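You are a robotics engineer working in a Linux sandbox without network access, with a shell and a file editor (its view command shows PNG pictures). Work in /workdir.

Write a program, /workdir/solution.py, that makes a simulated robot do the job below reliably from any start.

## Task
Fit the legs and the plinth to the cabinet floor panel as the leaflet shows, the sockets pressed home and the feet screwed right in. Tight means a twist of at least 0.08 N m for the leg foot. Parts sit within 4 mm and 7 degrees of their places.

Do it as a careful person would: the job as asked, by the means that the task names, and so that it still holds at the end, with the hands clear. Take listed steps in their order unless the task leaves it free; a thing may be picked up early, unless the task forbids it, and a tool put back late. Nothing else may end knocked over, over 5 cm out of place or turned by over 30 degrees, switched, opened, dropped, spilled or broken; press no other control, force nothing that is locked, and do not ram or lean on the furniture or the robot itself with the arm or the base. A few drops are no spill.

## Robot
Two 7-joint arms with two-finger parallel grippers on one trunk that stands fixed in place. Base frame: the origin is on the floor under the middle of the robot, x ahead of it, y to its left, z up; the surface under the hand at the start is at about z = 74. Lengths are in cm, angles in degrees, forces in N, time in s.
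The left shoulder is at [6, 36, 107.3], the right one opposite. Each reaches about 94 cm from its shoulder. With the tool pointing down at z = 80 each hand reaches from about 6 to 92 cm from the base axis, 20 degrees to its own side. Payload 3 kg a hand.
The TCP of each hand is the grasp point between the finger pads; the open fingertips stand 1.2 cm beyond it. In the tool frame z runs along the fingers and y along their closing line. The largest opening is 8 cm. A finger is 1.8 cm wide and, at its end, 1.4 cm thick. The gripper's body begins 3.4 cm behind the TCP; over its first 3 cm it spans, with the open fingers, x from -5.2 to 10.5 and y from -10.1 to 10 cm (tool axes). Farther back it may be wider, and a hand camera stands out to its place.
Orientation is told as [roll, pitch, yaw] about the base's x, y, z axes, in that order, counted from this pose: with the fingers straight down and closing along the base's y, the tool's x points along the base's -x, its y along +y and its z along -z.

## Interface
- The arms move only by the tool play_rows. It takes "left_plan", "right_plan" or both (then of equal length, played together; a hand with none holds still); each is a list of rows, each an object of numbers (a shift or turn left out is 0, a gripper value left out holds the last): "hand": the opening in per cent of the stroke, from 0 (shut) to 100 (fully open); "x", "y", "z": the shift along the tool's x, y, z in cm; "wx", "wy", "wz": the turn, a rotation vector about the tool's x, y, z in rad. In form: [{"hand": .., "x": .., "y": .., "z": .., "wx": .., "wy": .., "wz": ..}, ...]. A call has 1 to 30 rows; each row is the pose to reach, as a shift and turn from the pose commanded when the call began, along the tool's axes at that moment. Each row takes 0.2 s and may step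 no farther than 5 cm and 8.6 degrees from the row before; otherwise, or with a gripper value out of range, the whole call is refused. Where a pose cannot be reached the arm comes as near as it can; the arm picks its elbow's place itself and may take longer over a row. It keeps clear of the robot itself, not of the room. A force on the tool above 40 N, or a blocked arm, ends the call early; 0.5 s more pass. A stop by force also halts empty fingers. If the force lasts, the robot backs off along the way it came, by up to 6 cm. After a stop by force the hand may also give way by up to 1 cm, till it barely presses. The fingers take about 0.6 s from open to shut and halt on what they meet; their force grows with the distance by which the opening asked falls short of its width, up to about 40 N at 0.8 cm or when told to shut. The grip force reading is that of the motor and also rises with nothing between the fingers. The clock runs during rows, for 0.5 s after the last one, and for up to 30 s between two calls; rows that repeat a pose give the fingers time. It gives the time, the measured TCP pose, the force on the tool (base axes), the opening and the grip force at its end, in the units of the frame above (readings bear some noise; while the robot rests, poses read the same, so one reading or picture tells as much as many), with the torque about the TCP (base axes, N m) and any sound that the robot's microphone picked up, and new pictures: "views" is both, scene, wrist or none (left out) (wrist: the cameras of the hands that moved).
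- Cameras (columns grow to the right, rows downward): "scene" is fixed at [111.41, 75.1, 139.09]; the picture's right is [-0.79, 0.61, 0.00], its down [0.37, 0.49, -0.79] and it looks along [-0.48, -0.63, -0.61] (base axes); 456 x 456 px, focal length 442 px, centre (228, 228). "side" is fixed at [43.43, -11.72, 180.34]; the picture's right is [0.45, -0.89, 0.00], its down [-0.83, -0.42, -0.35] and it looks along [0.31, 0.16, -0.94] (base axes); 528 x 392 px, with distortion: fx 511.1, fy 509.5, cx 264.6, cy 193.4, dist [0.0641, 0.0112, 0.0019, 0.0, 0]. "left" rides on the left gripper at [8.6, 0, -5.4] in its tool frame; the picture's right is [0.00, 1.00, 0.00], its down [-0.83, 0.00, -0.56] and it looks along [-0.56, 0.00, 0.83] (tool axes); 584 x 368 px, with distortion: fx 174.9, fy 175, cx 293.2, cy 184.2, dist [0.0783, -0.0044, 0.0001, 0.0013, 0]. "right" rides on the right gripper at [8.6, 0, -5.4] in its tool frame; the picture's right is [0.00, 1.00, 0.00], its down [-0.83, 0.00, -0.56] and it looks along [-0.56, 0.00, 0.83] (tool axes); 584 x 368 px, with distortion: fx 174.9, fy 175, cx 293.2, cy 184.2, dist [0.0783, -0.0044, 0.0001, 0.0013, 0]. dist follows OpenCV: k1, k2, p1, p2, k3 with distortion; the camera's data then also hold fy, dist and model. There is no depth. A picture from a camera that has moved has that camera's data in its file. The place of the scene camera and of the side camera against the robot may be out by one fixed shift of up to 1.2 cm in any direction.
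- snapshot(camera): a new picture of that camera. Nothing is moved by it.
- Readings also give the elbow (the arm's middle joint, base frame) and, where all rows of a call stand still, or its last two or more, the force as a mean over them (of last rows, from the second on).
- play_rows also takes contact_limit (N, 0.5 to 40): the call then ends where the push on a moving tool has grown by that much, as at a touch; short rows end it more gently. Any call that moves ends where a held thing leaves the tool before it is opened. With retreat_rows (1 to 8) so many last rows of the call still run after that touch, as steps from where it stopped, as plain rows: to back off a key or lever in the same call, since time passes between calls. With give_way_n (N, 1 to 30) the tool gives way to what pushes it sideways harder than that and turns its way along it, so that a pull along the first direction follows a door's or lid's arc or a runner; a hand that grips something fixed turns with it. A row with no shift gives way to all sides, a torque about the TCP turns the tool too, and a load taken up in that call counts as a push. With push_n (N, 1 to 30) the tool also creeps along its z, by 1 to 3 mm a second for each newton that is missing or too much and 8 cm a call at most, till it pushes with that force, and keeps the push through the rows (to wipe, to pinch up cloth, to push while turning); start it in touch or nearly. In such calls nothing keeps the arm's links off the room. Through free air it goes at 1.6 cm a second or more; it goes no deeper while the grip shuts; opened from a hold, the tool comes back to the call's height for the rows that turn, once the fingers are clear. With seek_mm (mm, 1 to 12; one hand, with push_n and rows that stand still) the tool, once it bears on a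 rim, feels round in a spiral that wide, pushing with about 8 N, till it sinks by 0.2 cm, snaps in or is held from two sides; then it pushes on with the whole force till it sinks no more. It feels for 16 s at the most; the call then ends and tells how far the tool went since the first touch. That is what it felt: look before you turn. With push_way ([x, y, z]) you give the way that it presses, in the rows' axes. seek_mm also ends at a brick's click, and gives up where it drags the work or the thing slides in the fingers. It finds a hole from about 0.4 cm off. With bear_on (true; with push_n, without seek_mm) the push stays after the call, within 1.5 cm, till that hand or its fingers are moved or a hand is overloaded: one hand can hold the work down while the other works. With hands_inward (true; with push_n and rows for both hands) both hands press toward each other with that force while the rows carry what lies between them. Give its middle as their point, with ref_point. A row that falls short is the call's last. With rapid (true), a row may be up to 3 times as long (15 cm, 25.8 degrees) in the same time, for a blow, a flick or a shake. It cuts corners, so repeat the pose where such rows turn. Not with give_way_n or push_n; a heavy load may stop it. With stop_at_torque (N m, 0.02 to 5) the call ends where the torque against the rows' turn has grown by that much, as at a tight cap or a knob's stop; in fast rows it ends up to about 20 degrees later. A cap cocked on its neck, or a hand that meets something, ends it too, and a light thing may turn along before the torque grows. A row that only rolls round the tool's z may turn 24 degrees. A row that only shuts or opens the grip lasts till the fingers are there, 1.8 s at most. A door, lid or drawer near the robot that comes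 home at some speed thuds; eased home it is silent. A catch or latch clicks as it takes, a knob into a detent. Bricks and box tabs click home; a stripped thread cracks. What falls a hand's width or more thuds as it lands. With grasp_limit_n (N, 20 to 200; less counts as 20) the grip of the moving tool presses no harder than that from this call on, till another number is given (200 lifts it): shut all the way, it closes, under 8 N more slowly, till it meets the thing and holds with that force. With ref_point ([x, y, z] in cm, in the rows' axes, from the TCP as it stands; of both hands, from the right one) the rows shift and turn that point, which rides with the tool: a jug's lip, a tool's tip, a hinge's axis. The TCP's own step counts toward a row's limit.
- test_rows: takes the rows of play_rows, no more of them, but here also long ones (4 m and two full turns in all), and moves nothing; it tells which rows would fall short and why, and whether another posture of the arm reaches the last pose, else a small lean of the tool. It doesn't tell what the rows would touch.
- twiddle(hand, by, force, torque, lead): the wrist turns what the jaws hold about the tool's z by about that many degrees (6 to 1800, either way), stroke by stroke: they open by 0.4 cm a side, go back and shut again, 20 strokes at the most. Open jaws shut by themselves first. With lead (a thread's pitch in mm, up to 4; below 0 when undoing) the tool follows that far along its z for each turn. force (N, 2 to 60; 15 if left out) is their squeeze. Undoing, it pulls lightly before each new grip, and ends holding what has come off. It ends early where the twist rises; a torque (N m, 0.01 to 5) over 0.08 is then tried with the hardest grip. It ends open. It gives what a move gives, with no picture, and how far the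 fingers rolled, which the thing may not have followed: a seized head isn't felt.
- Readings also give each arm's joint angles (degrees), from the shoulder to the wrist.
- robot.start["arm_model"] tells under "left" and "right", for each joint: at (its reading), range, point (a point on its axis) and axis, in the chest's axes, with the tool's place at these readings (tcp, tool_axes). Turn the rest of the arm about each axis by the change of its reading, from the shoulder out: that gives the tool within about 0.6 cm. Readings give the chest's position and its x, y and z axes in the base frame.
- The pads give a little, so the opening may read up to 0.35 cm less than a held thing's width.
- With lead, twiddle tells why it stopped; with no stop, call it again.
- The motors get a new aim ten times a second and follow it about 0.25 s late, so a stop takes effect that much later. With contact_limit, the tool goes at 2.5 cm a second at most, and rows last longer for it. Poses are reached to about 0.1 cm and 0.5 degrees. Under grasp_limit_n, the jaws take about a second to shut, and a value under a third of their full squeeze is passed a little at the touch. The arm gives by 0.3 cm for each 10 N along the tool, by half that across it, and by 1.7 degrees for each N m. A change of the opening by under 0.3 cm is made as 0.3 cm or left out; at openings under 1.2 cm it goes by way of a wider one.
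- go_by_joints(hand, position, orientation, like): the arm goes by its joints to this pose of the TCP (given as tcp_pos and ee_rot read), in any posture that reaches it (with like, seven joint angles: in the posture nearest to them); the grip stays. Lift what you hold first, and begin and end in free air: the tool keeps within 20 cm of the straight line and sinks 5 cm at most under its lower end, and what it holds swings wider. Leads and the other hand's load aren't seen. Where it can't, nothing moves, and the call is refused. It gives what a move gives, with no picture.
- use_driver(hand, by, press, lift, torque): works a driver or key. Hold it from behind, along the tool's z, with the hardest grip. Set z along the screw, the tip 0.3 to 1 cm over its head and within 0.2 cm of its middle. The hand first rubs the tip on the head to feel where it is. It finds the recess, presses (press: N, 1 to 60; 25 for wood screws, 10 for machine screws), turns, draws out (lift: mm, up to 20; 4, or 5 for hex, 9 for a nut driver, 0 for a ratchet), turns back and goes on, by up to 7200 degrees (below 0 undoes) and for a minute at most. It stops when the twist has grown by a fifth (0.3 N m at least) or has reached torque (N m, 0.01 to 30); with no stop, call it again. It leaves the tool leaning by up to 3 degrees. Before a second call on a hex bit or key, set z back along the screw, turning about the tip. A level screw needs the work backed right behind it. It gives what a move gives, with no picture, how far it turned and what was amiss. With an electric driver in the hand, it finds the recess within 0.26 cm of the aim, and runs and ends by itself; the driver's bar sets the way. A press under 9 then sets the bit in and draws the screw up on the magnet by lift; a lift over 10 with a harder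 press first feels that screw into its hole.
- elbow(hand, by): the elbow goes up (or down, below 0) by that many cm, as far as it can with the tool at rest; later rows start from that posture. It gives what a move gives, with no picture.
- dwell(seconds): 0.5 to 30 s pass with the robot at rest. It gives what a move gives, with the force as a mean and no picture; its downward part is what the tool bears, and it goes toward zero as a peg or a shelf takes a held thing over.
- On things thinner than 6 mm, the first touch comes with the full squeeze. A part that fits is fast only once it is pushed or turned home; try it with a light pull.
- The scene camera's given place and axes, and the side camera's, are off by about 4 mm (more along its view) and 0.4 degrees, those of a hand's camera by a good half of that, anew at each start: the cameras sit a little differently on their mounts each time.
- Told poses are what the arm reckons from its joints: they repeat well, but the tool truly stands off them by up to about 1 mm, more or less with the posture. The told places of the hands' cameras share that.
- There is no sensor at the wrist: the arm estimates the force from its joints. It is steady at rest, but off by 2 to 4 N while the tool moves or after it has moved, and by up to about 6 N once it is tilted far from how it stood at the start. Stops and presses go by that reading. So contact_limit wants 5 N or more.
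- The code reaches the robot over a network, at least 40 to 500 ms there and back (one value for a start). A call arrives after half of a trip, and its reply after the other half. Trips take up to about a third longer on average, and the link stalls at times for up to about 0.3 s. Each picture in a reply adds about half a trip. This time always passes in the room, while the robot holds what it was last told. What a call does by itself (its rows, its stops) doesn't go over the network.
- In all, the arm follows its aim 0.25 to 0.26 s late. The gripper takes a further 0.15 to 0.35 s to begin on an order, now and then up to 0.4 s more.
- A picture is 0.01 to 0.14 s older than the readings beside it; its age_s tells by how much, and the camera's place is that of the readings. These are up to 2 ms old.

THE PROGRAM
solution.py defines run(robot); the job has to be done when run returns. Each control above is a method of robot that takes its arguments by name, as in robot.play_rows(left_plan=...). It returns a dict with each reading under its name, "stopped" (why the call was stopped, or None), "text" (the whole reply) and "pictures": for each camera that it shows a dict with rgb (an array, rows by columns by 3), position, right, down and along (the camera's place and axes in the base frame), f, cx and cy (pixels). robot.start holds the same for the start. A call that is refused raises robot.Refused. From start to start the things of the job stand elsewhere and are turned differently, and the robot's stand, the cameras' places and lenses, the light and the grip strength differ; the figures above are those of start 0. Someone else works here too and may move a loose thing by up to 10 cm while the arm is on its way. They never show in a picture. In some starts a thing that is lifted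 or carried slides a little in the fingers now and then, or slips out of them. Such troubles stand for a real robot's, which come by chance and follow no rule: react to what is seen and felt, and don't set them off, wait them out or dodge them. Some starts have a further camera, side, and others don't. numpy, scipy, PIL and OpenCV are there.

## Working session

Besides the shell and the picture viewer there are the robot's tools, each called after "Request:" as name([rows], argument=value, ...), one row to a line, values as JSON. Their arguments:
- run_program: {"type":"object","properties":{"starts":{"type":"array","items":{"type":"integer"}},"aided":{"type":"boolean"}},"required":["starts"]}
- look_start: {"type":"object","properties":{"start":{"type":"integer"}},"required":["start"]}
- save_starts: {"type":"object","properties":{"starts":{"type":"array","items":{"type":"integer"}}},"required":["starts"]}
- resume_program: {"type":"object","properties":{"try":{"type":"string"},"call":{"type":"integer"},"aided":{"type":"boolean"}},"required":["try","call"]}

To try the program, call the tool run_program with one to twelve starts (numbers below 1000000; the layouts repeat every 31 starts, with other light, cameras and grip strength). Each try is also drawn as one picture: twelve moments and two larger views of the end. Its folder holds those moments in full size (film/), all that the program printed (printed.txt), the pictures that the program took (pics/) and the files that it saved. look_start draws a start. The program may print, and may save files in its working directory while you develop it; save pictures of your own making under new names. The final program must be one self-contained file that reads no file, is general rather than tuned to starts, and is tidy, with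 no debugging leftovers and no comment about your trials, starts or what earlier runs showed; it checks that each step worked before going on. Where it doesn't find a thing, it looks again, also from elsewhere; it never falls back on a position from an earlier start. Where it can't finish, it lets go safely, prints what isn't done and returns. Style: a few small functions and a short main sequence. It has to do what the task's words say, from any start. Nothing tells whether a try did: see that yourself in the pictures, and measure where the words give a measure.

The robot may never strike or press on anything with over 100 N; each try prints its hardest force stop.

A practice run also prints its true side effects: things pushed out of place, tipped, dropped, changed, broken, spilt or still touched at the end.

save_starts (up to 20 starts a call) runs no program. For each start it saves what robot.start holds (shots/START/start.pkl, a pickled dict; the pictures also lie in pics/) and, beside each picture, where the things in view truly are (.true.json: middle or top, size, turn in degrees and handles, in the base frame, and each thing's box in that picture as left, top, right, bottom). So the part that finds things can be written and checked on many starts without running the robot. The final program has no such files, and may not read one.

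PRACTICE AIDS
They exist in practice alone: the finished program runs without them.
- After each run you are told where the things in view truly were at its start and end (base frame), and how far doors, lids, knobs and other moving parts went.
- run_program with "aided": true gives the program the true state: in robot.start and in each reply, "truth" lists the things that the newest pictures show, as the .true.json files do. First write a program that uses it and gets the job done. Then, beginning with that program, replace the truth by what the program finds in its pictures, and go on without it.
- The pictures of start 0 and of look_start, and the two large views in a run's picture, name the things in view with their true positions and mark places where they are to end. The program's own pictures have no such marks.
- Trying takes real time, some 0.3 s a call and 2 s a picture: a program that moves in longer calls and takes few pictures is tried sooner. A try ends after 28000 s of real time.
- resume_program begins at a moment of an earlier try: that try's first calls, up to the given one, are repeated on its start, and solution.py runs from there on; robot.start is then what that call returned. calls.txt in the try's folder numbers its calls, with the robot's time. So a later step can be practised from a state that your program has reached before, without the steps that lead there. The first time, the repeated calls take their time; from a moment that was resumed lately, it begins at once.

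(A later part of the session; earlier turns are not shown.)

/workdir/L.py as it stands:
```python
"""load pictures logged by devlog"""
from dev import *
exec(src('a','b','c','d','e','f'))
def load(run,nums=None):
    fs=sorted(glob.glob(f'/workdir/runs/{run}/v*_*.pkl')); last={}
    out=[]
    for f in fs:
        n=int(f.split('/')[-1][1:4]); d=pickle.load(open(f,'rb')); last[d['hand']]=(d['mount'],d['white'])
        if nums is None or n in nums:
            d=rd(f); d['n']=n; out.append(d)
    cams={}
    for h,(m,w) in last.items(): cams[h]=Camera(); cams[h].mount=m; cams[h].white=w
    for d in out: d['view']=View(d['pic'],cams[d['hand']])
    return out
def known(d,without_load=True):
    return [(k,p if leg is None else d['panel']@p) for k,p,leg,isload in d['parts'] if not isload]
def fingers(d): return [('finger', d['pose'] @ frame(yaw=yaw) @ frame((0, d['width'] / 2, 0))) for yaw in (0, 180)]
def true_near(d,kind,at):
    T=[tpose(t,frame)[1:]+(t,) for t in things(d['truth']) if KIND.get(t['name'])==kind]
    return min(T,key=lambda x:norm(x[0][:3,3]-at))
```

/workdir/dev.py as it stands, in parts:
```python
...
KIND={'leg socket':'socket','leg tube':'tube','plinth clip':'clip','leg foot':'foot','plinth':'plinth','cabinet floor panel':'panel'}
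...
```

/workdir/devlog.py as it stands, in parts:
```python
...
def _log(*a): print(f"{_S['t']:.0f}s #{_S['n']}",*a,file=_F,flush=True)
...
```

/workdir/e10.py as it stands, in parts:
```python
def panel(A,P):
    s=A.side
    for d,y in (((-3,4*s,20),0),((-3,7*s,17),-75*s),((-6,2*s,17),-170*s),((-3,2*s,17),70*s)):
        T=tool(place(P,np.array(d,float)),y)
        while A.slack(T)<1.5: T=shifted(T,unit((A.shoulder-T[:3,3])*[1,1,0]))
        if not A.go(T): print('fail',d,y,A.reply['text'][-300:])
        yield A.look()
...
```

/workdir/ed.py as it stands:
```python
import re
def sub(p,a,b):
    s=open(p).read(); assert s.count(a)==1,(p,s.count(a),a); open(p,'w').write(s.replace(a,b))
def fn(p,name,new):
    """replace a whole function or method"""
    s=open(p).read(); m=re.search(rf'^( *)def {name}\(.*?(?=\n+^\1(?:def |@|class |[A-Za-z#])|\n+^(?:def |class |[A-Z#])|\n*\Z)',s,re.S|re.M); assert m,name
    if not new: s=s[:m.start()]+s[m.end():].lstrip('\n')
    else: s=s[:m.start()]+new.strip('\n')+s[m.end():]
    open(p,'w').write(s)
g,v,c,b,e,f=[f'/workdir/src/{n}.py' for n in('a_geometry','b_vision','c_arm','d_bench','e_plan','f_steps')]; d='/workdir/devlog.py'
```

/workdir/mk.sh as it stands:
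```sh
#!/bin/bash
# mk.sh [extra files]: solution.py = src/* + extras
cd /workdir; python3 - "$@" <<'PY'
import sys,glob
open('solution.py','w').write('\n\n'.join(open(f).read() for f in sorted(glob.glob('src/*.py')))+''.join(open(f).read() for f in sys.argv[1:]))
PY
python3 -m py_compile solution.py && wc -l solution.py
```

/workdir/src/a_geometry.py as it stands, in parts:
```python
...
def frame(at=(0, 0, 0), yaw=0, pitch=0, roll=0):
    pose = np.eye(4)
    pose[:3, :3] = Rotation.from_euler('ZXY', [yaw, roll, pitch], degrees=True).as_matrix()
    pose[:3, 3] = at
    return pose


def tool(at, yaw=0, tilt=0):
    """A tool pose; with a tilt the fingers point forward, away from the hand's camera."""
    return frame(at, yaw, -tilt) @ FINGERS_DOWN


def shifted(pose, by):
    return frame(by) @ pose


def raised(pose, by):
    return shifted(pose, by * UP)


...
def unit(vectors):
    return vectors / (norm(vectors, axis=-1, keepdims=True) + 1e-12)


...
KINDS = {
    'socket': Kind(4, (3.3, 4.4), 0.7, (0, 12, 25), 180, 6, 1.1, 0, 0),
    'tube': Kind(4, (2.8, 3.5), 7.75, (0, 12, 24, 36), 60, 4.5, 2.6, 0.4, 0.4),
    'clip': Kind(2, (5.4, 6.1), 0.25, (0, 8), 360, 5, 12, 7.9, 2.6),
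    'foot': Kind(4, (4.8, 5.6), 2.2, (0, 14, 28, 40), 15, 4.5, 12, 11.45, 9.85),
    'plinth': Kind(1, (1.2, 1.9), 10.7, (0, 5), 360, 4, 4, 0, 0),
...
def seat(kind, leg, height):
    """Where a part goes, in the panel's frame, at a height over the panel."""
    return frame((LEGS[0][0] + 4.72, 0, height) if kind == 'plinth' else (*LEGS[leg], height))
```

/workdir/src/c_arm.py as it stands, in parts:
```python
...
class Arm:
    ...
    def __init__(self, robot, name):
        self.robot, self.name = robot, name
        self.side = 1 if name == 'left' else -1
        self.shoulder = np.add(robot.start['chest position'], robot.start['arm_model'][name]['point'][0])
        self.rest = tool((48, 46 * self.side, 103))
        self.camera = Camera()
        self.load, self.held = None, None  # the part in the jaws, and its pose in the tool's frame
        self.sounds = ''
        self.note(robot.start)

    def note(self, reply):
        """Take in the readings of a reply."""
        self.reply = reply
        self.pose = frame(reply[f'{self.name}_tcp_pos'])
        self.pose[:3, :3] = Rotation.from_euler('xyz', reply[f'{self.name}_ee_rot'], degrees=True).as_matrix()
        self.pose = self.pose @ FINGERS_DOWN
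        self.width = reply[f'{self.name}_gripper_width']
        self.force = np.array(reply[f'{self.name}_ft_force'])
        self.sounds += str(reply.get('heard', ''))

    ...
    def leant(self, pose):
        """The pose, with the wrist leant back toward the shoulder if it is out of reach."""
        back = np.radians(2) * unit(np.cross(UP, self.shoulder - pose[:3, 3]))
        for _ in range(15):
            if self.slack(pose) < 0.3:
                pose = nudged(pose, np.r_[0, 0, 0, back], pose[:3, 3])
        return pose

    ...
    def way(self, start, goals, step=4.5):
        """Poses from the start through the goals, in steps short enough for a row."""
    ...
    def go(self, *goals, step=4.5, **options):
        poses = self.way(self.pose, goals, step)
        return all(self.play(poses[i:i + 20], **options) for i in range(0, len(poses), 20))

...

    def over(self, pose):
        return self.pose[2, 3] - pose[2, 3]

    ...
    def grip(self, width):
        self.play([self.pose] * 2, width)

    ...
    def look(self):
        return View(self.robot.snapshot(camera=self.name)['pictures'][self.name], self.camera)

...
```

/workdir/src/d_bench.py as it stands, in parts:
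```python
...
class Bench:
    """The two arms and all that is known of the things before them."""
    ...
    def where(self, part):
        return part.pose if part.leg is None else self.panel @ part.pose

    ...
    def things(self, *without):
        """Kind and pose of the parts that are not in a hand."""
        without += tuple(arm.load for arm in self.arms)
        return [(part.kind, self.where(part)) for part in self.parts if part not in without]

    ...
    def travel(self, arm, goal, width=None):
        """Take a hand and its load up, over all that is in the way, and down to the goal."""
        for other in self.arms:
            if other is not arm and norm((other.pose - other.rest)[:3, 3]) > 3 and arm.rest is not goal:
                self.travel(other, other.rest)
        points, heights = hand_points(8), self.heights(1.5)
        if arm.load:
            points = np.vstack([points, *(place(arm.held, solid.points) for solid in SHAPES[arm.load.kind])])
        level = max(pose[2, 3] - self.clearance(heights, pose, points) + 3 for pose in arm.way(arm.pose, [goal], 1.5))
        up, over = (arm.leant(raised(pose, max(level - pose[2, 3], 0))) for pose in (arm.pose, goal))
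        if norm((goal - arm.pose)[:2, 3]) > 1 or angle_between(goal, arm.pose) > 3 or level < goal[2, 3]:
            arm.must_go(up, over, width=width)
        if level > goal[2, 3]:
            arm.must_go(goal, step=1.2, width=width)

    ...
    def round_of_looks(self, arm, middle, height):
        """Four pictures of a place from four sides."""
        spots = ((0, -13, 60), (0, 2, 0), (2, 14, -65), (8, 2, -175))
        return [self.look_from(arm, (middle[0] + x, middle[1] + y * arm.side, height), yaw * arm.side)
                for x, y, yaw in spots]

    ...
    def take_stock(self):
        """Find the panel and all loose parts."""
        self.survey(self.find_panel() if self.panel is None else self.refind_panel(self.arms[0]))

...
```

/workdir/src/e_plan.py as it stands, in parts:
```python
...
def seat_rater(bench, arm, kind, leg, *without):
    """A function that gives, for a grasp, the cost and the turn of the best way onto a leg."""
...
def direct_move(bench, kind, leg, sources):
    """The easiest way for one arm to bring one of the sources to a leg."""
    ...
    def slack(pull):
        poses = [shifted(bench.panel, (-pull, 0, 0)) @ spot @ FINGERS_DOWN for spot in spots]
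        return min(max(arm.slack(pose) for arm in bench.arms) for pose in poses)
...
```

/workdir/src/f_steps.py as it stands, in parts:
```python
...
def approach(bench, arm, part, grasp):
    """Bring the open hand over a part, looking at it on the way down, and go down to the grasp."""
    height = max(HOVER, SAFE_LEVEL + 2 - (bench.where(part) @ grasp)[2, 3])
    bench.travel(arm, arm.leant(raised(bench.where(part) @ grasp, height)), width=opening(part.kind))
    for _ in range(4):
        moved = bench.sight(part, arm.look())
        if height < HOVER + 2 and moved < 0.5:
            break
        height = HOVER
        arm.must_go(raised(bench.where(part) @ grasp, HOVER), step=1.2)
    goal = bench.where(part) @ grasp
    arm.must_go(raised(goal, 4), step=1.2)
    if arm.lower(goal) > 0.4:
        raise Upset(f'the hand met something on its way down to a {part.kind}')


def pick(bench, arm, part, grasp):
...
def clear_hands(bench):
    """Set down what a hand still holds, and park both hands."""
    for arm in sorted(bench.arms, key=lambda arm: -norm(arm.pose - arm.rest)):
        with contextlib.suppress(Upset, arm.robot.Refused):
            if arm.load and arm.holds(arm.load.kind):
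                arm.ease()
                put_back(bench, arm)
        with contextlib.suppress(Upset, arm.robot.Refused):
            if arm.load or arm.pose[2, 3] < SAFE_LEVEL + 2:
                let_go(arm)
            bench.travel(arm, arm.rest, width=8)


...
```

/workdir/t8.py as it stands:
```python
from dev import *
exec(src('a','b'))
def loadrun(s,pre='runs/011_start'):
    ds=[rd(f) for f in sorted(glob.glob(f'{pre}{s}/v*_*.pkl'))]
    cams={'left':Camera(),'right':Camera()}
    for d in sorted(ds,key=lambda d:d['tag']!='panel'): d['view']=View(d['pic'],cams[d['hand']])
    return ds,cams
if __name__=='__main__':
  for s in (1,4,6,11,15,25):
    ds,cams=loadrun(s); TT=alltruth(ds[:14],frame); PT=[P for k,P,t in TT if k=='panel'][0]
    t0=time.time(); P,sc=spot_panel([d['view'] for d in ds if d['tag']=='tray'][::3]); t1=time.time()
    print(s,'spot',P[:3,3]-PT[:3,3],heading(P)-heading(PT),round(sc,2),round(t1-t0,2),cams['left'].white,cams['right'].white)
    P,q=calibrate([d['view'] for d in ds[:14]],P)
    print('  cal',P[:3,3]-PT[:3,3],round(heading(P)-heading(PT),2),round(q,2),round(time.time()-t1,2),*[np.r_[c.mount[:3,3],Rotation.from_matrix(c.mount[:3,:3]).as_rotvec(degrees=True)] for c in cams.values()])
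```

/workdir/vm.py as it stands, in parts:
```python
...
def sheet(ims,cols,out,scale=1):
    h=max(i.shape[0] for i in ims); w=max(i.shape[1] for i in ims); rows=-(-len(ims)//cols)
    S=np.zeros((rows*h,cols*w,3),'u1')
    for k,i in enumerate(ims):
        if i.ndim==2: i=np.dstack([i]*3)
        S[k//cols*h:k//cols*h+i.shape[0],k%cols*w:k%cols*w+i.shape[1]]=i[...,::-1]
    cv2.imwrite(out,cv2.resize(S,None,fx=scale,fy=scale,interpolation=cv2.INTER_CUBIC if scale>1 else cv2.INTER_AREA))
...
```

View /workdir/o.png

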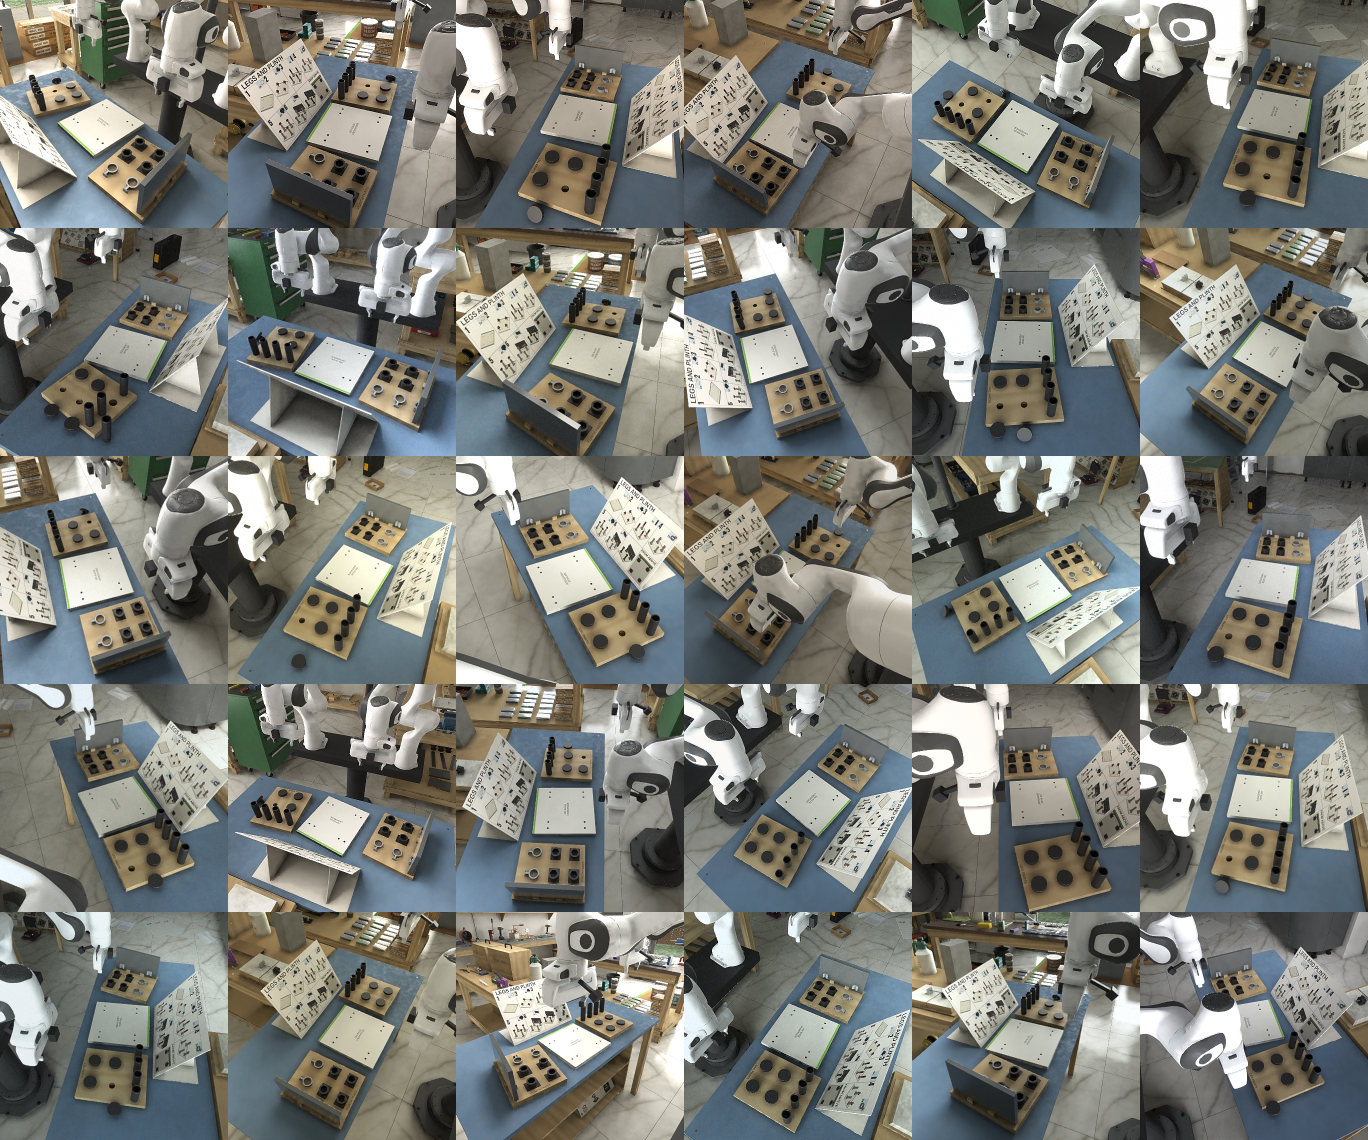

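```bash
cd /workdir && cat t9.py; ls -d runs/*/ | while read d; do [ -f $d/v017_look_from.pkl -o -f $d/v017_*.pkl ] && echo -n "$(basename $d) "; done; ls runs/012_start25 | head -30 | tr '\n' ' '
```

```text
from t8 import *
for s in map(int,sys.argv[1:]):
    ds,cams=loadrun(s,'runs/012_start'); ds=ds[:16]; V=[d['view'] for d in ds]; P,sc=spot_panel(V); P,q=calibrate(V,P); TT=alltruth(ds,frame)
    t0=time.time(); found=find_parts(V,P,dict(socket=4,tube=4,foot=4,clip=2,plinth=1),[]); out={}
    print('==',s,len(found),round(time.time()-t0,1))
    for kind,p2 in found:
        near=sorted(V,key=lambda v:norm(v.eye-p2[:3,3]))[:7]; q=fit_part(near,kind,p2,[f for f in found if f[1] is not p2])[1]
        c=place(p2,np.array(MID[kind],float)); k,T,t=min(TT,key=lambda x:norm(x[2]['centre']-c))
        e=c-t['centre']; ok=k==kind and norm(e)<1 and abs(lean(p2)-t['tilt'])<10
        out.setdefault(kind,[]).append(f"[{q:.2f} "+(f"{e}"+(f" y{wrap(heading(p2)-heading(T),180 if k=='socket' else 360):.0f}" if k not in('tube','foot') else '')+f" l{lean(p2)-t['tilt']:.0f}]" if ok else f"X{k[:4] if norm(e)<3 else ''}]"))
    for k,o in out.items(): print(k,' '.join(o))
011_start1 011_start11 011_start15 011_start25 011_start4 011_start6 012_start0 013_start0 014_start0 014_start8 016_start0 016_start8 018_start0 018_start8 021_start10 021_start12 021_start13 021_start14 021_start16 021_start17 021_start19 021_start2 021_start3 021_start5 021_start7 021_start9 022_start1012 022_start1013 022_start1014 022_start1015 022_start1016 022_start1018 022_start1019 022_start1020 022_start1021 022_start1022 calls.txt film film.png pics printed.txt solution.py v001_tray.pkl v002_tray.pkl v003_tray.pkl v004_tray.pkl v005_panel.pkl v006_panel.pkl v007_panel.pkl v008_panel.pkl v009_tray.pkl v010_tray.pkl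 v011_tray.pkl v012_tray.pkl v013_panel.pkl v014_panel.pkl v015_panel.pkl v016_panel.pkl 
```

```bash
cd /workdir && python3 - <<'E'
from ed import *
sub(c,"self.rest = tool((48, 46 * self.side, 103))","self.rest = tool((56, 8 + 61 * self.side, 104))")
sub(c,"        self.sounds += str(","        self.wound = abs(reply[f'{self.name}_joint angles'][2]) > 75  # the elbow has drifted far aside\n        self.sounds += str(")
sub(c,"    def over(self, pose):","""    def unwind(self):
        \"\"\"At the resting place, bring the elbow back over the line from shoulder to hand.\"\"\"
        self.note(self.robot.go_by_joints(hand=self.name, position=self.rest[:3, 3].tolist(), orientation=[0, 0, 0],
                                          like=[-25, 10, 0, 120, 0, 55, -25]))

    def over(self, pose):""")
sub(b,"""        for other in self.arms:
            if other is not arm and norm((other.pose - other.rest)[:3, 3]) > 3 and arm.rest is not goal:
                self.travel(other, other.rest)
""","")
fn(b,'look_from','''
    def park(self, arm):
        if norm(arm.pose - arm.rest) > 0.5:
            self.travel(arm, arm.rest, width=8)
            arm.unwind()

    def make_way(self, arm):
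        """Get an arm ready for work, with the other one out of its way."""
        for other in self.arms:
            if other is not arm or arm.wound:
                self.park(other)

    def look_from(self, arm, at, yaw):
        """Take a picture from a place, or from as near to it as the arm gets."""
        pose = tool(at, yaw)
        while arm.slack(pose) < 1:
            pose = shifted(pose, unit(arm.shoulder - pose[:3, 3]) * (1, 1, 0))
        self.make_way(arm)
        with contextlib.suppress(Upset):
            self.travel(arm, pose)
        return arm.look()
''')
sub(f,"    bench.travel(arm, arm.leant(raised(bench.where(part) @ grasp, height))","    bench.make_way(arm)\n    bench.travel(arm, arm.leant(raised(bench.where(part) @ grasp, height))")
sub(f,"            bench.travel(arm, arm.rest, width=8)","            bench.park(arm)")
E
cat > xd.py <<'E'
_S['joints']=0
def _run(robot):
    rng=np.random.default_rng(int(abs(robot.start['left_tcp_pos'][0])*1000))
    b=Bench(robot); b.take_stock()
    jobs=[('socket',2),('socket',1),('clip',1),('foot',3),('foot',1),('tube',3),('tube',1)]+[('plinth',0)]*int(rng.random()<.4)
    for kind,leg in jobs:
        try:
            m=direct_move(b,kind,leg,[p for p in b.parts if p.kind==kind])
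            if m.cost==np.inf: continue
            arm=m.arm; pick(b,arm,m.part,m.grasp)
            turn=seat_rater(b,arm,kind,leg)(inv(arm.held))[1]
            goal=arm.leant(raised(b.panel@seat(kind,leg,0)@frame(yaw=turn)@inv(arm.held),KINDS[kind].entry+KINDS[kind].hover))
            up=arm.leant(raised(arm.pose,max(goal[2,3]-arm.pose[2,3],2)+(8 if kind=='tube' else 0))); goal[2,3]=up[2,3]
            arm.go(up); poses=arm.way(arm.pose,[goal])[:20]; k=rng.integers(0,max(len(poses)-2,1))
            rows=arm.rows(poses,0)
            for r in rows[arm.name+'_plan'][k:]: r['hand']=min(100,(arm.width+.5)/.08)
            arm.note(robot.play_rows(**rows)); _log('drop',kind,k,len(poses),poses[k][:3,3])
            arm.load=None; b.parts.remove(m.part); arm.go(arm.leant(raised(arm.pose,8)))
        except Upset as e:
            arm.load=None; b.parts.remove(m.part); arm.grip(8); arm.go(arm.leant(raised(arm.pose,12)))
    _log('SURVEY',len(_LOG)+1)
    for x,y,yaw in ((-2, 2, 0), (2, 6, -75), (4, 0, -170), (0, -4, 70)): b.look_from(b.arms[0],b.panel[:3,3]+(x,y,28),yaw)
    for arm in b.arms: b.round_of_looks(arm,(72,b.panel[1,3]+32*arm.side),105)
    b.park(b.arms[1])
E
./mk.sh devlog.py xd.py
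```

```text
1307 solution.py
```

Request:
run_program(starts=[1023,1024,1025,1026,1027,1028,1030], aided=true)

```text
start 1023: the program ran to its end; ended at 342 s after 176 calls; force stops 0; side effects: ul foot3 on the floor; picture: runs/023_start1023/film.png
truly, at the start (base frame, cm): cabinet floor panel middle [69.9, 10.8, 74.9], turned -86.0 degrees; leg tube middle [86.5, -13.9, 80.2], turned -100.0 degrees; leg tube middle [85.4, -19.8, 80.2], turned -100.0 degrees; leg tube middle [84.3, -25.7, 80.2], turned -100.0 degrees; leg tube middle [83.2, -31.6, 80.2], turned -100.0 degrees; plinth clip middle [81.3, 44.1, 77.1], turned -80.0 degrees; plinth clip middle [82.9, 35.3, 77.1], turned -80.0 degrees; plinth middle [72.7, 49.7, 83.6], turned 10.0 degrees; leg socket middle [64.7, 41.1, 77.1], turned -80.0 degrees; leg foot middle [67.5, -14.5, 76.1], turned -100.0 degrees; leg socket middle [66.3, 32.2, 77.1], turned -80.0 degrees; leg foot middle [68.9, -35.0, 75.8], turned -85.0 degrees; leg socket middle [72.5, 42.5, 77.1], turned -80.0 degrees; leg foot middle [76.4, -16.1, 76.1], turned -100.0 degrees; leg socket middle [74.2, 33.7, 77.1], turned -80.0 degrees; leg foot middle [65.7, -24.3, 76.1], turned -123.0 degrees
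truly, at the end (base frame, cm): cabinet floor panel middle [69.9, 10.8, 74.9], turned -86.0 degrees; leg tube middle [86.6, -13.9, 80.2], turned -100.0 degrees; leg tube middle [85.4, -19.8, 80.2], turned -100.0 degrees; leg tube middle [73.0, -12.6, 82.2], turned -101.0 degrees; leg tube middle [83.3, -7.2, 76.8], turned -151.0 degrees; plinth clip middle [81.3, 44.1, 77.1], turned -80.0 degrees; plinth clip middle [63.3, 12.6, 76.5], turned 48.0 degrees; plinth middle [86.5, 22.3, 77.4], turned -79.0 degrees; leg socket middle [64.7, 41.1, 77.1], turned -80.0 degrees; leg foot middle [68.6, -12.7, 78.1], turned -63.0 degrees; leg socket middle [69.4, 26.4, 76.7], turned -90.0 degrees; leg foot middle [68.9, -35.0, 75.8], turned -85.0 degrees; leg socket middle [72.5, 42.5, 77.1], turned -80.0 degrees; leg foot middle [76.4, -16.1, 76.1], turned -100.0 degrees; leg socket middle [71.2, 35.3, 78.2], turned -139.0 degrees; leg foot middle [23.1, 13.3, 1.7], turned 30.0 degrees

start 1024: the program ran to its end; ended at 316 s after 155 calls; force stops 0; side effects: none; picture: runs/023_start1024/film.png
truly, at the start (base frame, cm): cabinet floor panel middle [74.0, 13.0, 74.9], turned -90.0 degrees; leg tube middle [84.7, -4.6, 80.2], turned -88.0 degrees; leg tube middle [84.9, -10.6, 80.2], turned -88.0 degrees; leg tube middle [85.0, -16.6, 80.2], turned -88.0 degrees; leg tube middle [85.2, -22.6, 80.2], turned -88.0 degrees; plinth clip middle [81.1, 42.3, 77.1], turned -96.0 degrees; plinth clip middle [80.1, 33.4, 77.1], turned -96.0 degrees; plinth middle [74.5, 50.1, 83.6], turned -6.0 degrees; leg socket middle [64.3, 44.1, 77.1], turned -96.0 degrees; leg foot middle [66.3, -9.1, 76.1], turned -88.0 degrees; leg socket middle [63.4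, 35.1, 77.1], turned -96.0 degrees; leg foot middle [66.6, -19.1, 76.1], turned -88.0 degrees; leg socket middle [72.3, 43.2, 77.1], turned -96.0 degrees; leg foot middle [75.3, -8.9, 76.1], turned -88.0 degrees; leg socket middle [71.3, 34.3, 77.1], turned -96.0 degrees; leg foot middle [65.9, -29.0, 75.8], turned -109.0 degrees
truly, at the end (base frame, cm): cabinet floor panel middle [74.0, 13.0, 74.9], turned -90.0 degrees; leg tube middle [84.7, -4.6, 80.2], turned -88.0 degrees; leg tube middle [84.9, -10.6, 80.2], turned -88.0 degrees; leg tube middle [71.0, -4.7, 78.0], turned -49.0 degrees; leg tube middle [74.5, 5.5, 77.4], turned -36.0 degrees; plinth clip middle [81.1, 42.3, 77.1], turned -96.0 degrees; plinth clip middle [80.1, 33.4, 77.1], turned -96.0 degrees; plinth middle [74.5, 50.1, 83.6], turned -6.0 degrees; leg socket middle [64.3, 44.1, 77.1], turned -96.0 degrees; leg foot middle [66.5, -1.4, 77.1], turned 97.0 degrees; leg socket middle [75.6, 14.3, 77.6], turned -93.0 degrees; leg foot middle [60.8, -28.5, 75.8], turned -11.0 degrees; leg socket middle [72.3, 43.2, 77.1], turned -96.0 degrees; leg foot middle [75.2, -8.8, 76.1], turned -85.0 degrees; leg socket middle [65.0, 28.6, 76.0], turned -8.0 degrees; leg foot middle [68.0, -28.0, 75.8], turned -133.0 degrees

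start 1025: the program ran to its end; ended at 285 s after 150 calls; force stops 0; side effects: none; picture: runs/023_start1025/film.png
truly, at the start (base frame, cm): cabinet floor panel middle [72.1, 10.7, 74.9], turned -90.0 degrees; leg tube middle [86.2, -12.9, 80.2], turned -95.0 degrees; leg tube middle [85.7, -18.9, 80.2], turned -95.0 degrees; leg tube middle [85.2, -24.9, 80.2], turned -95.0 degrees; leg tube middle [84.7, -30.9, 80.2], turned -95.0 degrees; plinth clip middle [78.7, 41.0, 77.1], turned -94.0 degrees; plinth clip middle [78.1, 32.0, 77.1], turned -94.0 degrees; plinth middle [71.9, 48.6, 83.6], turned -4.0 degrees; leg socket middle [61.9, 42.2, 77.1], turned -94.0 degrees; leg foot middle [67.4, -15.5, 76.1], turned -95.0 degrees; leg socket middle [61.2, 33.2, 77.1], turned -94.0 degrees; leg foot middle [66.6, -25.4, 76.1], turned -95.0 degrees; leg socket middle [69.9, 41.6, 77.1], turned -94.0 degrees; leg foot middle [76.4, -16.2, 76.1], turned -95.0 degrees; leg socket middle [69.2, 32.6, 77.1], turned -94.0 degrees; leg foot middle [69.5, -35.7, 75.8], turned -169.0 degrees
truly, at the end (base frame, cm): cabinet floor panel middle [72.1, 10.7, 74.9], turned -90.0 degrees; leg tube middle [85.7, -11.4, 80.3], turned -96.0 degrees; leg tube middle [112.0, -19.8, 75.6], turned -3.0 degrees; leg tube middle [81.2, -30.8, 78.0], turned -14.0 degrees; leg tube middle [75.3, -22.7, 78.0], turned -125.0 degrees; plinth clip middle [78.7, 41.0, 77.1], turned -94.0 degrees; plinth clip middle [78.1, 32.0, 77.1], turned -94.0 degrees; plinth middle [71.9, 48.6, 83.6], turned -4.0 degrees; leg socket middle [61.9, 42.2, 77.1], turned -94.0 degrees; leg foot middle [65.2, -15.4, 78.2], turned -84.0 degrees; leg socket middle [62.9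, 20.0, 78.2], turned 147.0 degrees; leg foot middle [71.5, -10.3, 78.2], turned -84.0 degrees; leg socket middle [69.9, 41.6, 77.1], turned -94.0 degrees; leg foot middle [76.4, -16.2, 76.1], turned -95.0 degrees; leg socket middle [74.3, 17.1, 77.6], turned -94.0 degrees; leg foot middle [69.5, -35.7, 75.8], turned -169.0 degrees

start 1026: the program ran to its end; ended at 291 s after 150 calls; force stops 0; side effects: none; picture: runs/023_start1026/film.png
truly, at the start (base frame, cm): cabinet floor panel middle [73.6, 11.0, 74.9], turned -90.0 degrees; leg tube middle [83.0, -11.5, 80.2], turned -90.0 degrees; leg tube middle [83.0, -17.5, 80.2], turned -90.0 degrees; leg tube middle [83.0, -23.5, 80.2], turned -90.0 degrees; leg tube middle [83.0, -29.5, 80.2], turned -90.0 degrees; plinth clip middle [82.1, 39.9, 77.1], turned -94.0 degrees; plinth clip middle [81.5, 30.9, 77.1], turned -94.0 degrees; plinth middle [75.3, 47.5, 83.6], turned -4.0 degrees; leg socket middle [65.3, 41.1, 77.1], turned -94.0 degrees; leg foot middle [64.5, -15.5, 76.1], turned -90.0 degrees; leg socket middle [64.6, 32.2, 77.1], turned -94.0 degrees; leg foot middle [64.5, -25.5, 76.1], turned -90.0 degrees; leg socket middle [73.3, 40.6, 77.1], turned -94.0 degrees; leg foot middle [73.5, -15.5, 76.1], turned -90.0 degrees; leg socket middle [72.6, 31.6, 77.1], turned -94.0 degrees; leg foot middle [75.4, -34.6, 75.8], turned 160.0 degrees
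truly, at the end (base frame, cm): cabinet floor panel middle [73.6, 11.0, 74.9], turned -90.0 degrees; leg tube middle [83.0, -11.5, 80.2], turned -90.0 degrees; leg tube middle [83.0, -17.5, 80.2], turned -90.0 degrees; leg tube middle [67.2, -7.7, 77.6], turned -113.0 degrees; leg tube middle [81.8, -0.9, 77.4], turned -1.0 degrees; plinth clip middle [82.1, 39.9, 77.1], turned -94.0 degrees; plinth clip middle [81.5, 30.9, 77.1], turned -94.0 degrees; plinth middle [75.3, 47.5, 83.6], turned -4.0 degrees; leg socket middle [65.3, 41.1, 77.1], turned -94.0 degrees; leg foot middle [61.6, -4.0, 75.8], turned -58.0 degrees; leg socket middle [64.2, 25.7, 77.6], turned -94.0 degrees; leg foot middle [64.5, -25.5, 76.1], turned -90.0 degrees; leg socket middle [73.3, 40.6, 77.1], turned -94.0 degrees; leg foot middle [76.5, -4.3, 76.7], turned 94.0 degrees; leg socket middle [75.6, 21.5, 77.6], turned -94.0 degrees; leg foot middle [75.4, -34.6, 75.8], turned 160.0 degrees

start 1027: the program ran to its end; ended at 409 s after 192 calls; force stops 0; side effects: none; picture: runs/023_start1027/film.png
truly, at the start (base frame, cm): cabinet floor panel middle [71.7, 7.1, 74.9], turned -89.0 degrees; leg tube middle [83.0, -11.5, 80.2], turned -90.0 degrees; leg tube middle [83.0, -17.5, 80.2], turned -90.0 degrees; leg tube middle [83.0, -23.5, 80.2], turned -90.0 degrees; leg tube middle [83.0, -29.5, 80.2], turned -90.0 degrees; plinth clip middle [79.6, 39.4, 77.1], turned -83.0 degrees; plinth clip middle [80.7, 30.4, 77.1], turned -83.0 degrees; plinth middle [71.5, 45.6, 83.6], turned 7.0 degrees; leg socket middle [62.9, 37.4, 77.1], turned -83.0 degrees; leg foot middle [56.3, -11.8, 75.8], turned -126.0 degrees; leg socket middle [63.9, 28.5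, 77.1], turned -83.0 degrees; leg foot middle [64.5, -25.5, 76.1], turned -90.0 degrees; leg socket middle [70.8, 38.3, 77.1], turned -83.0 degrees; leg foot middle [73.5, -15.5, 76.1], turned -90.0 degrees; leg socket middle [71.9, 29.4, 77.1], turned -83.0 degrees; leg foot middle [72.9, -34.5, 75.8], turned -170.0 degrees
truly, at the end (base frame, cm): cabinet floor panel middle [71.7, 7.1, 74.9], turned -89.0 degrees; leg tube middle [83.0, -11.5, 80.2], turned -90.0 degrees; leg tube middle [83.0, -17.5, 80.2], turned -90.0 degrees; leg tube middle [83.0, -23.5, 80.2], turned -90.0 degrees; leg tube middle [79.7, -25.6, 82.2], turned -90.0 degrees; plinth clip middle [79.6, 39.4, 77.1], turned -83.0 degrees; plinth clip middle [80.7, 30.4, 77.1], turned -83.0 degrees; plinth middle [71.5, 45.6, 83.6], turned 7.0 degrees; leg socket middle [62.9, 37.4, 77.1], turned -83.0 degrees; leg foot middle [56.3, -11.8, 75.8], turned -126.0 degrees; leg socket middle [76.3, 22.6, 76.5], turned -2.0 degrees; leg foot middle [63.2, -13.8, 78.1], turned -82.0 degrees; leg socket middle [70.8, 38.3, 77.1], turned -83.0 degrees; leg foot middle [77.3, -15.3, 78.1], turned 72.0 degrees; leg socket middle [65.5, 22.2, 77.4], turned -94.0 degrees; leg foot middle [72.9, -34.5, 75.8], turned -170.0 degrees

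start 1028: the program ran to its end; ended at 359 s after 183 calls; force stops 0; side effects: ul tube3 on the floor; picture: runs/023_start1028/film.png
truly, at the start (base frame, cm): cabinet floor panel middle [72.5, 13.9, 74.9], turned -93.0 degrees; leg tube middle [84.6, -6.0, 80.2], turned -91.0 degrees; leg tube middle [84.4, -12.0, 80.2], turned -91.0 degrees; leg tube middle [84.3, -18.0, 80.2], turned -91.0 degrees; leg tube middle [84.1, -24.0, 80.2], turned -91.0 degrees; plinth clip middle [81.0, 44.7, 77.1], turned -96.0 degrees; plinth clip middle [80.0, 35.7, 77.1], turned -96.0 degrees; plinth middle [74.5, 52.5, 83.6], turned -6.0 degrees; leg socket middle [64.3, 46.6, 77.1], turned -96.0 degrees; leg foot middle [66.0, -9.6, 76.1], turned -91.0 degrees; leg socket middle [63.2, 37.6, 77.1], turned -96.0 degrees; leg foot middle [65.7, -19.6, 76.1], turned -91.0 degrees; leg socket middle [72.2, 45.7, 77.1], turned -96.0 degrees; leg foot middle [75.0, -9.8, 76.1], turned -91.0 degrees; leg socket middle [71.2, 36.7, 77.1], turned -96.0 degrees; leg foot middle [70.3, -29.5, 75.7], turned 2.0 degrees
truly, at the end (base frame, cm): cabinet floor panel middle [72.5, 13.9, 74.9], turned -93.0 degrees; leg tube middle [84.6, -6.0, 80.2], turned -91.0 degrees; leg tube middle [84.4, -12.0, 80.2], turned -91.0 degrees; leg tube middle [79.8, -2.4, 77.9], turned 27.0 degrees; leg tube middle [42.5, -1.2, 1.6], turned -118.0 degrees; plinth clip middle [81.0, 44.6, 77.1], turned -96.0 degrees; plinth clip middle [81.6, 16.5, 76.5], turned 67.0 degrees; plinth middle [74.5, 52.5, 83.6], turned -6.0 degrees; leg socket middle [64.3, 46.6, 77.1], turned -96.0 degrees; leg foot middle [64.1, 5.9, 77.5], turned 89.0 degrees; leg socket middle [77.4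, 9.2, 77.6], turned -93.0 degrees; leg foot middle [67.6, -1.0, 76.8], turned -160.0 degrees; leg socket middle [72.2, 45.7, 77.1], turned -96.0 degrees; leg foot middle [74.9, -9.8, 76.1], turned -60.0 degrees; leg socket middle [66.2, 30.1, 76.4], turned 100.0 degrees; leg foot middle [70.3, -29.5, 75.7], turned 2.0 degrees

start 1030: the program ran to its end; ended at 334 s after 150 calls; force stops 0; side effects: none; picture: runs/023_start1030/film.png
truly, at the start (base frame, cm): cabinet floor panel middle [72.0, 8.6, 74.9], turned -91.0 degrees; leg tube middle [81.3, -10.2, 80.2], turned -81.0 degrees; leg tube middle [82.2, -16.1, 80.2], turned -81.0 degrees; leg tube middle [83.2, -22.0, 80.2], turned -81.0 degrees; leg tube middle [84.2, -28.0, 80.2], turned -81.0 degrees; plinth clip middle [82.4, 39.8, 77.1], turned -96.0 degrees; plinth clip middle [81.5, 30.8, 77.1], turned -96.0 degrees; plinth middle [75.8, 47.6, 83.6], turned -6.0 degrees; leg socket middle [65.6, 41.5, 77.1], turned -96.0 degrees; leg foot middle [63.6, -17.1, 76.1], turned -81.0 degrees; leg socket middle [64.7, 32.5, 77.1], turned -96.0 degrees; leg foot middle [65.3, -27.0, 76.1], turned -81.0 degrees; leg socket middle [73.6, 40.7, 77.1], turned -96.0 degrees; leg foot middle [72.5, -15.7, 76.1], turned -81.0 degrees; leg socket middle [72.7, 31.7, 77.1], turned -96.0 degrees; leg foot middle [72.9, -35.6, 75.8], turned -2.0 degrees
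truly, at the end (base frame, cm): cabinet floor panel middle [72.0, 8.6, 74.9], turned -91.0 degrees; leg tube middle [81.3, -10.2, 80.2], turned -81.0 degrees; leg tube middle [82.2, -16.1, 80.2], turned -81.0 degrees; leg tube middle [82.8, -28.0, 78.0], turned 178.0 degrees; leg tube middle [72.5, -13.5, 82.2], turned -49.0 degrees; plinth clip middle [82.4, 39.8, 77.1], turned -96.0 degrees; plinth clip middle [81.5, 30.8, 77.1], turned -96.0 degrees; plinth middle [75.8, 47.6, 83.6], turned -6.0 degrees; leg socket middle [65.6, 41.5, 77.1], turned -96.0 degrees; leg foot middle [71.0, 7.7, 77.6], turned -82.0 degrees; leg socket middle [61.0, 25.3, 75.8], turned -94.0 degrees; leg foot middle [65.3, -27.0, 76.1], turned -81.0 degrees; leg socket middle [73.6, 40.7, 77.1], turned -96.0 degrees; leg foot middle [76.3, -5.8, 77.3], turned -54.0 degrees; leg socket middle [76.3, 24.4, 76.4], turned 71.0 degrees; leg foot middle [72.9, -35.6, 75.8], turned -2.0 degrees
```

```bash
cd /workdir; for s in 1023 1024 1025 1026 1027 1028 1030; do echo == $s; grep -E "drop|UPSET|SURVEY|CRASH" runs/023_start$s/log.txt | cut -d' ' -f3- | cut -c1-90 | tr '\n' ';'; echo; python3 - $s <<'E'
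import sys
from L import *
ds=load(f'023_start{sys.argv[1]}')[-12:]
T=[]
for d in ds:
    for t in things(d['truth']):
        T=[u for u in T if norm(np.array(u['centre'])-t['centre'])>1]+[t]
print([(KIND[t['name']],t['centre'][2],t['tilt']) for t in T if t['name'] in KIND and (t['tilt']>2 or t['centre'][2] not in(80.2,77.1,76.1,74.9,83.6))])
E
done; python3 -c "
from L import *
ims=[]
for s in (1023,1024,1025,1026,1027,1028,1030):
    ds=load(f'023_start{s}')[-12:]
    ims+=[ds[i]['pic']['rgb'][:240,60:520] for i in (0,5,9)]
sheet(ims,3,'o.png')"
```

```text
== 1023
drop socket 0 5 [71.37 30.79 84.75];drop socket 0 8 [67.9  28.62 84.87];drop clip 4 8 [80.41 14.96 94.32];drop foot 2 6 [ 63.38 -11.36  95.71];drop foot 0 5 [ 69.85 -11.    95.89];drop tube 2 8 [ 75.56 -15.52  99.88];drop tube 5 8 [ 79.44  -5.96 100.  ];drop plinth 9 14 [79.49 22.63 95.79];SURVEY 33;
[('tube', 82.2, 0), ('tube', 76.8, 75), ('clip', 76.5, 0), ('plinth', 77.4, 90), ('foot', 78.1, 63), ('socket', 76.7, 53), ('foot', 75.8, 55), ('socket', 78.2, 31), ('foot', 1.7, 180)]
== 1024
drop socket 0 4 [69.79 31.09 84.7 ];drop socket 4 8 [74.76 15.66 84.92];drop foot 1 6 [ 65.77 -11.32  95.67];drop foot 0 5 [69.51 -6.58 95.98];drop tube 4 8 [ 72.1   -5.81 100.04];drop tube 4 8 [ 82.79  -3.64 100.09];SURVEY 30;
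[('tube', 78.0, 90), ('tube', 77.4, 90), ('foot', 77.1, 128), ('socket', 77.6, 0), ('foot', 75.8, 54), ('socket', 76.0, 37), ('foot', 75.8, 54)]
== 1025
drop socket 0 4 [61.64 29.69 84.8 ];drop socket 3 8 [74.53 17.15 84.87];drop foot 0 5 [ 66.36 -12.04  95.8 ];drop foot 2 7 [ 72.09 -13.77  95.86];drop tube 0 9 [ 82.3  -27.13  99.77];drop tube 0 7 [ 84.46 -20.94 100.11];SURVEY 30;
[('tube', 80.3, 19), ('tube', 75.6, 90), ('tube', 78.0, 90), ('tube', 78.0, 90), ('foot', 78.2, 54), ('socket', 78.2, 114), ('foot', 78.2, 54), ('socket', 77.6, 0), ('foot', 75.8, 55)]
== 1026
drop socket 0 3 [64.49 28.07 84.79];drop socket 1 7 [75.01 23.18 84.95];drop foot 1 4 [64.22 -6.6  95.7 ];drop foot 1 5 [76.62 -8.42 95.87];drop tube 5 8 [68.64 -4.14 99.8 ];drop tube 4 8 [81.77 -9.72 99.99];SURVEY 30;
[('tube', 77.6, 66), ('tube', 77.4, 89), ('foot', 75.8, 54), ('socket', 77.6, 23), ('foot', 76.7, 154), ('socket', 77.6, 0), ('foot', 75.8, 1)]
== 1027
drop socket 1 4 [67.05 22.77 84.75];drop socket 1 8 [67.89 20.98 84.98];drop foot 1 6 [ 63.56 -17.62  95.64];drop foot 1 4 [76.31 -8.58 95.88];drop tube 0 8 [ 80.25 -25.96  99.9 ];SURVEY 46;
[('tube', 82.2, 0), ('foot', 75.8, 55), ('socket', 76.5, 124), ('foot', 78.1, 0), ('foot', 78.1, 180), ('socket', 77.4, 6), ('foot', 75.8, 2)]
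== 1028
drop socket 1 4 [67.05 29.9  84.82];drop socket 6 9 [75.96 12.16 84.73];drop clip 4 7 [80.3  13.71 94.31];drop foot 0 4 [65.01 -5.78 95.63];drop foot 3 7 [73.68 -5.57 95.87];drop tube 4 9 [72.18 -7.61 99.93];drop tube 0 6 [ 83.79 -14.01 100.07];SURVEY 40;
[('tube', 77.9, 95), ('tube', 1.6, 90), ('clip', 76.5, 180), ('foot', 77.5, 180), ('socket', 77.6, 0), ('foot', 76.8, 152), ('socket', 76.4, 114), ('foot', 75.7, 0)]
== 1030
drop socket 1 4 [63.67 25.03 84.74];drop socket 1 8 [74.39 23.69 84.99];drop foot 1 4 [62.91 -8.55 95.65];drop foot 1 4 [75.9  -8.03 95.82];drop tube 3 9 [ 74.42 -15.61  99.84];drop tube 0 9 [ 82.93 -19.39  99.98];SURVEY 30;
[('tube', 78.0, 90), ('tube', 82.2, 0), ('foot', 77.6, 54), ('socket', 75.8, 31), ('foot', 77.3, 67), ('socket', 76.4, 114), ('foot', 75.8, 55)]
```

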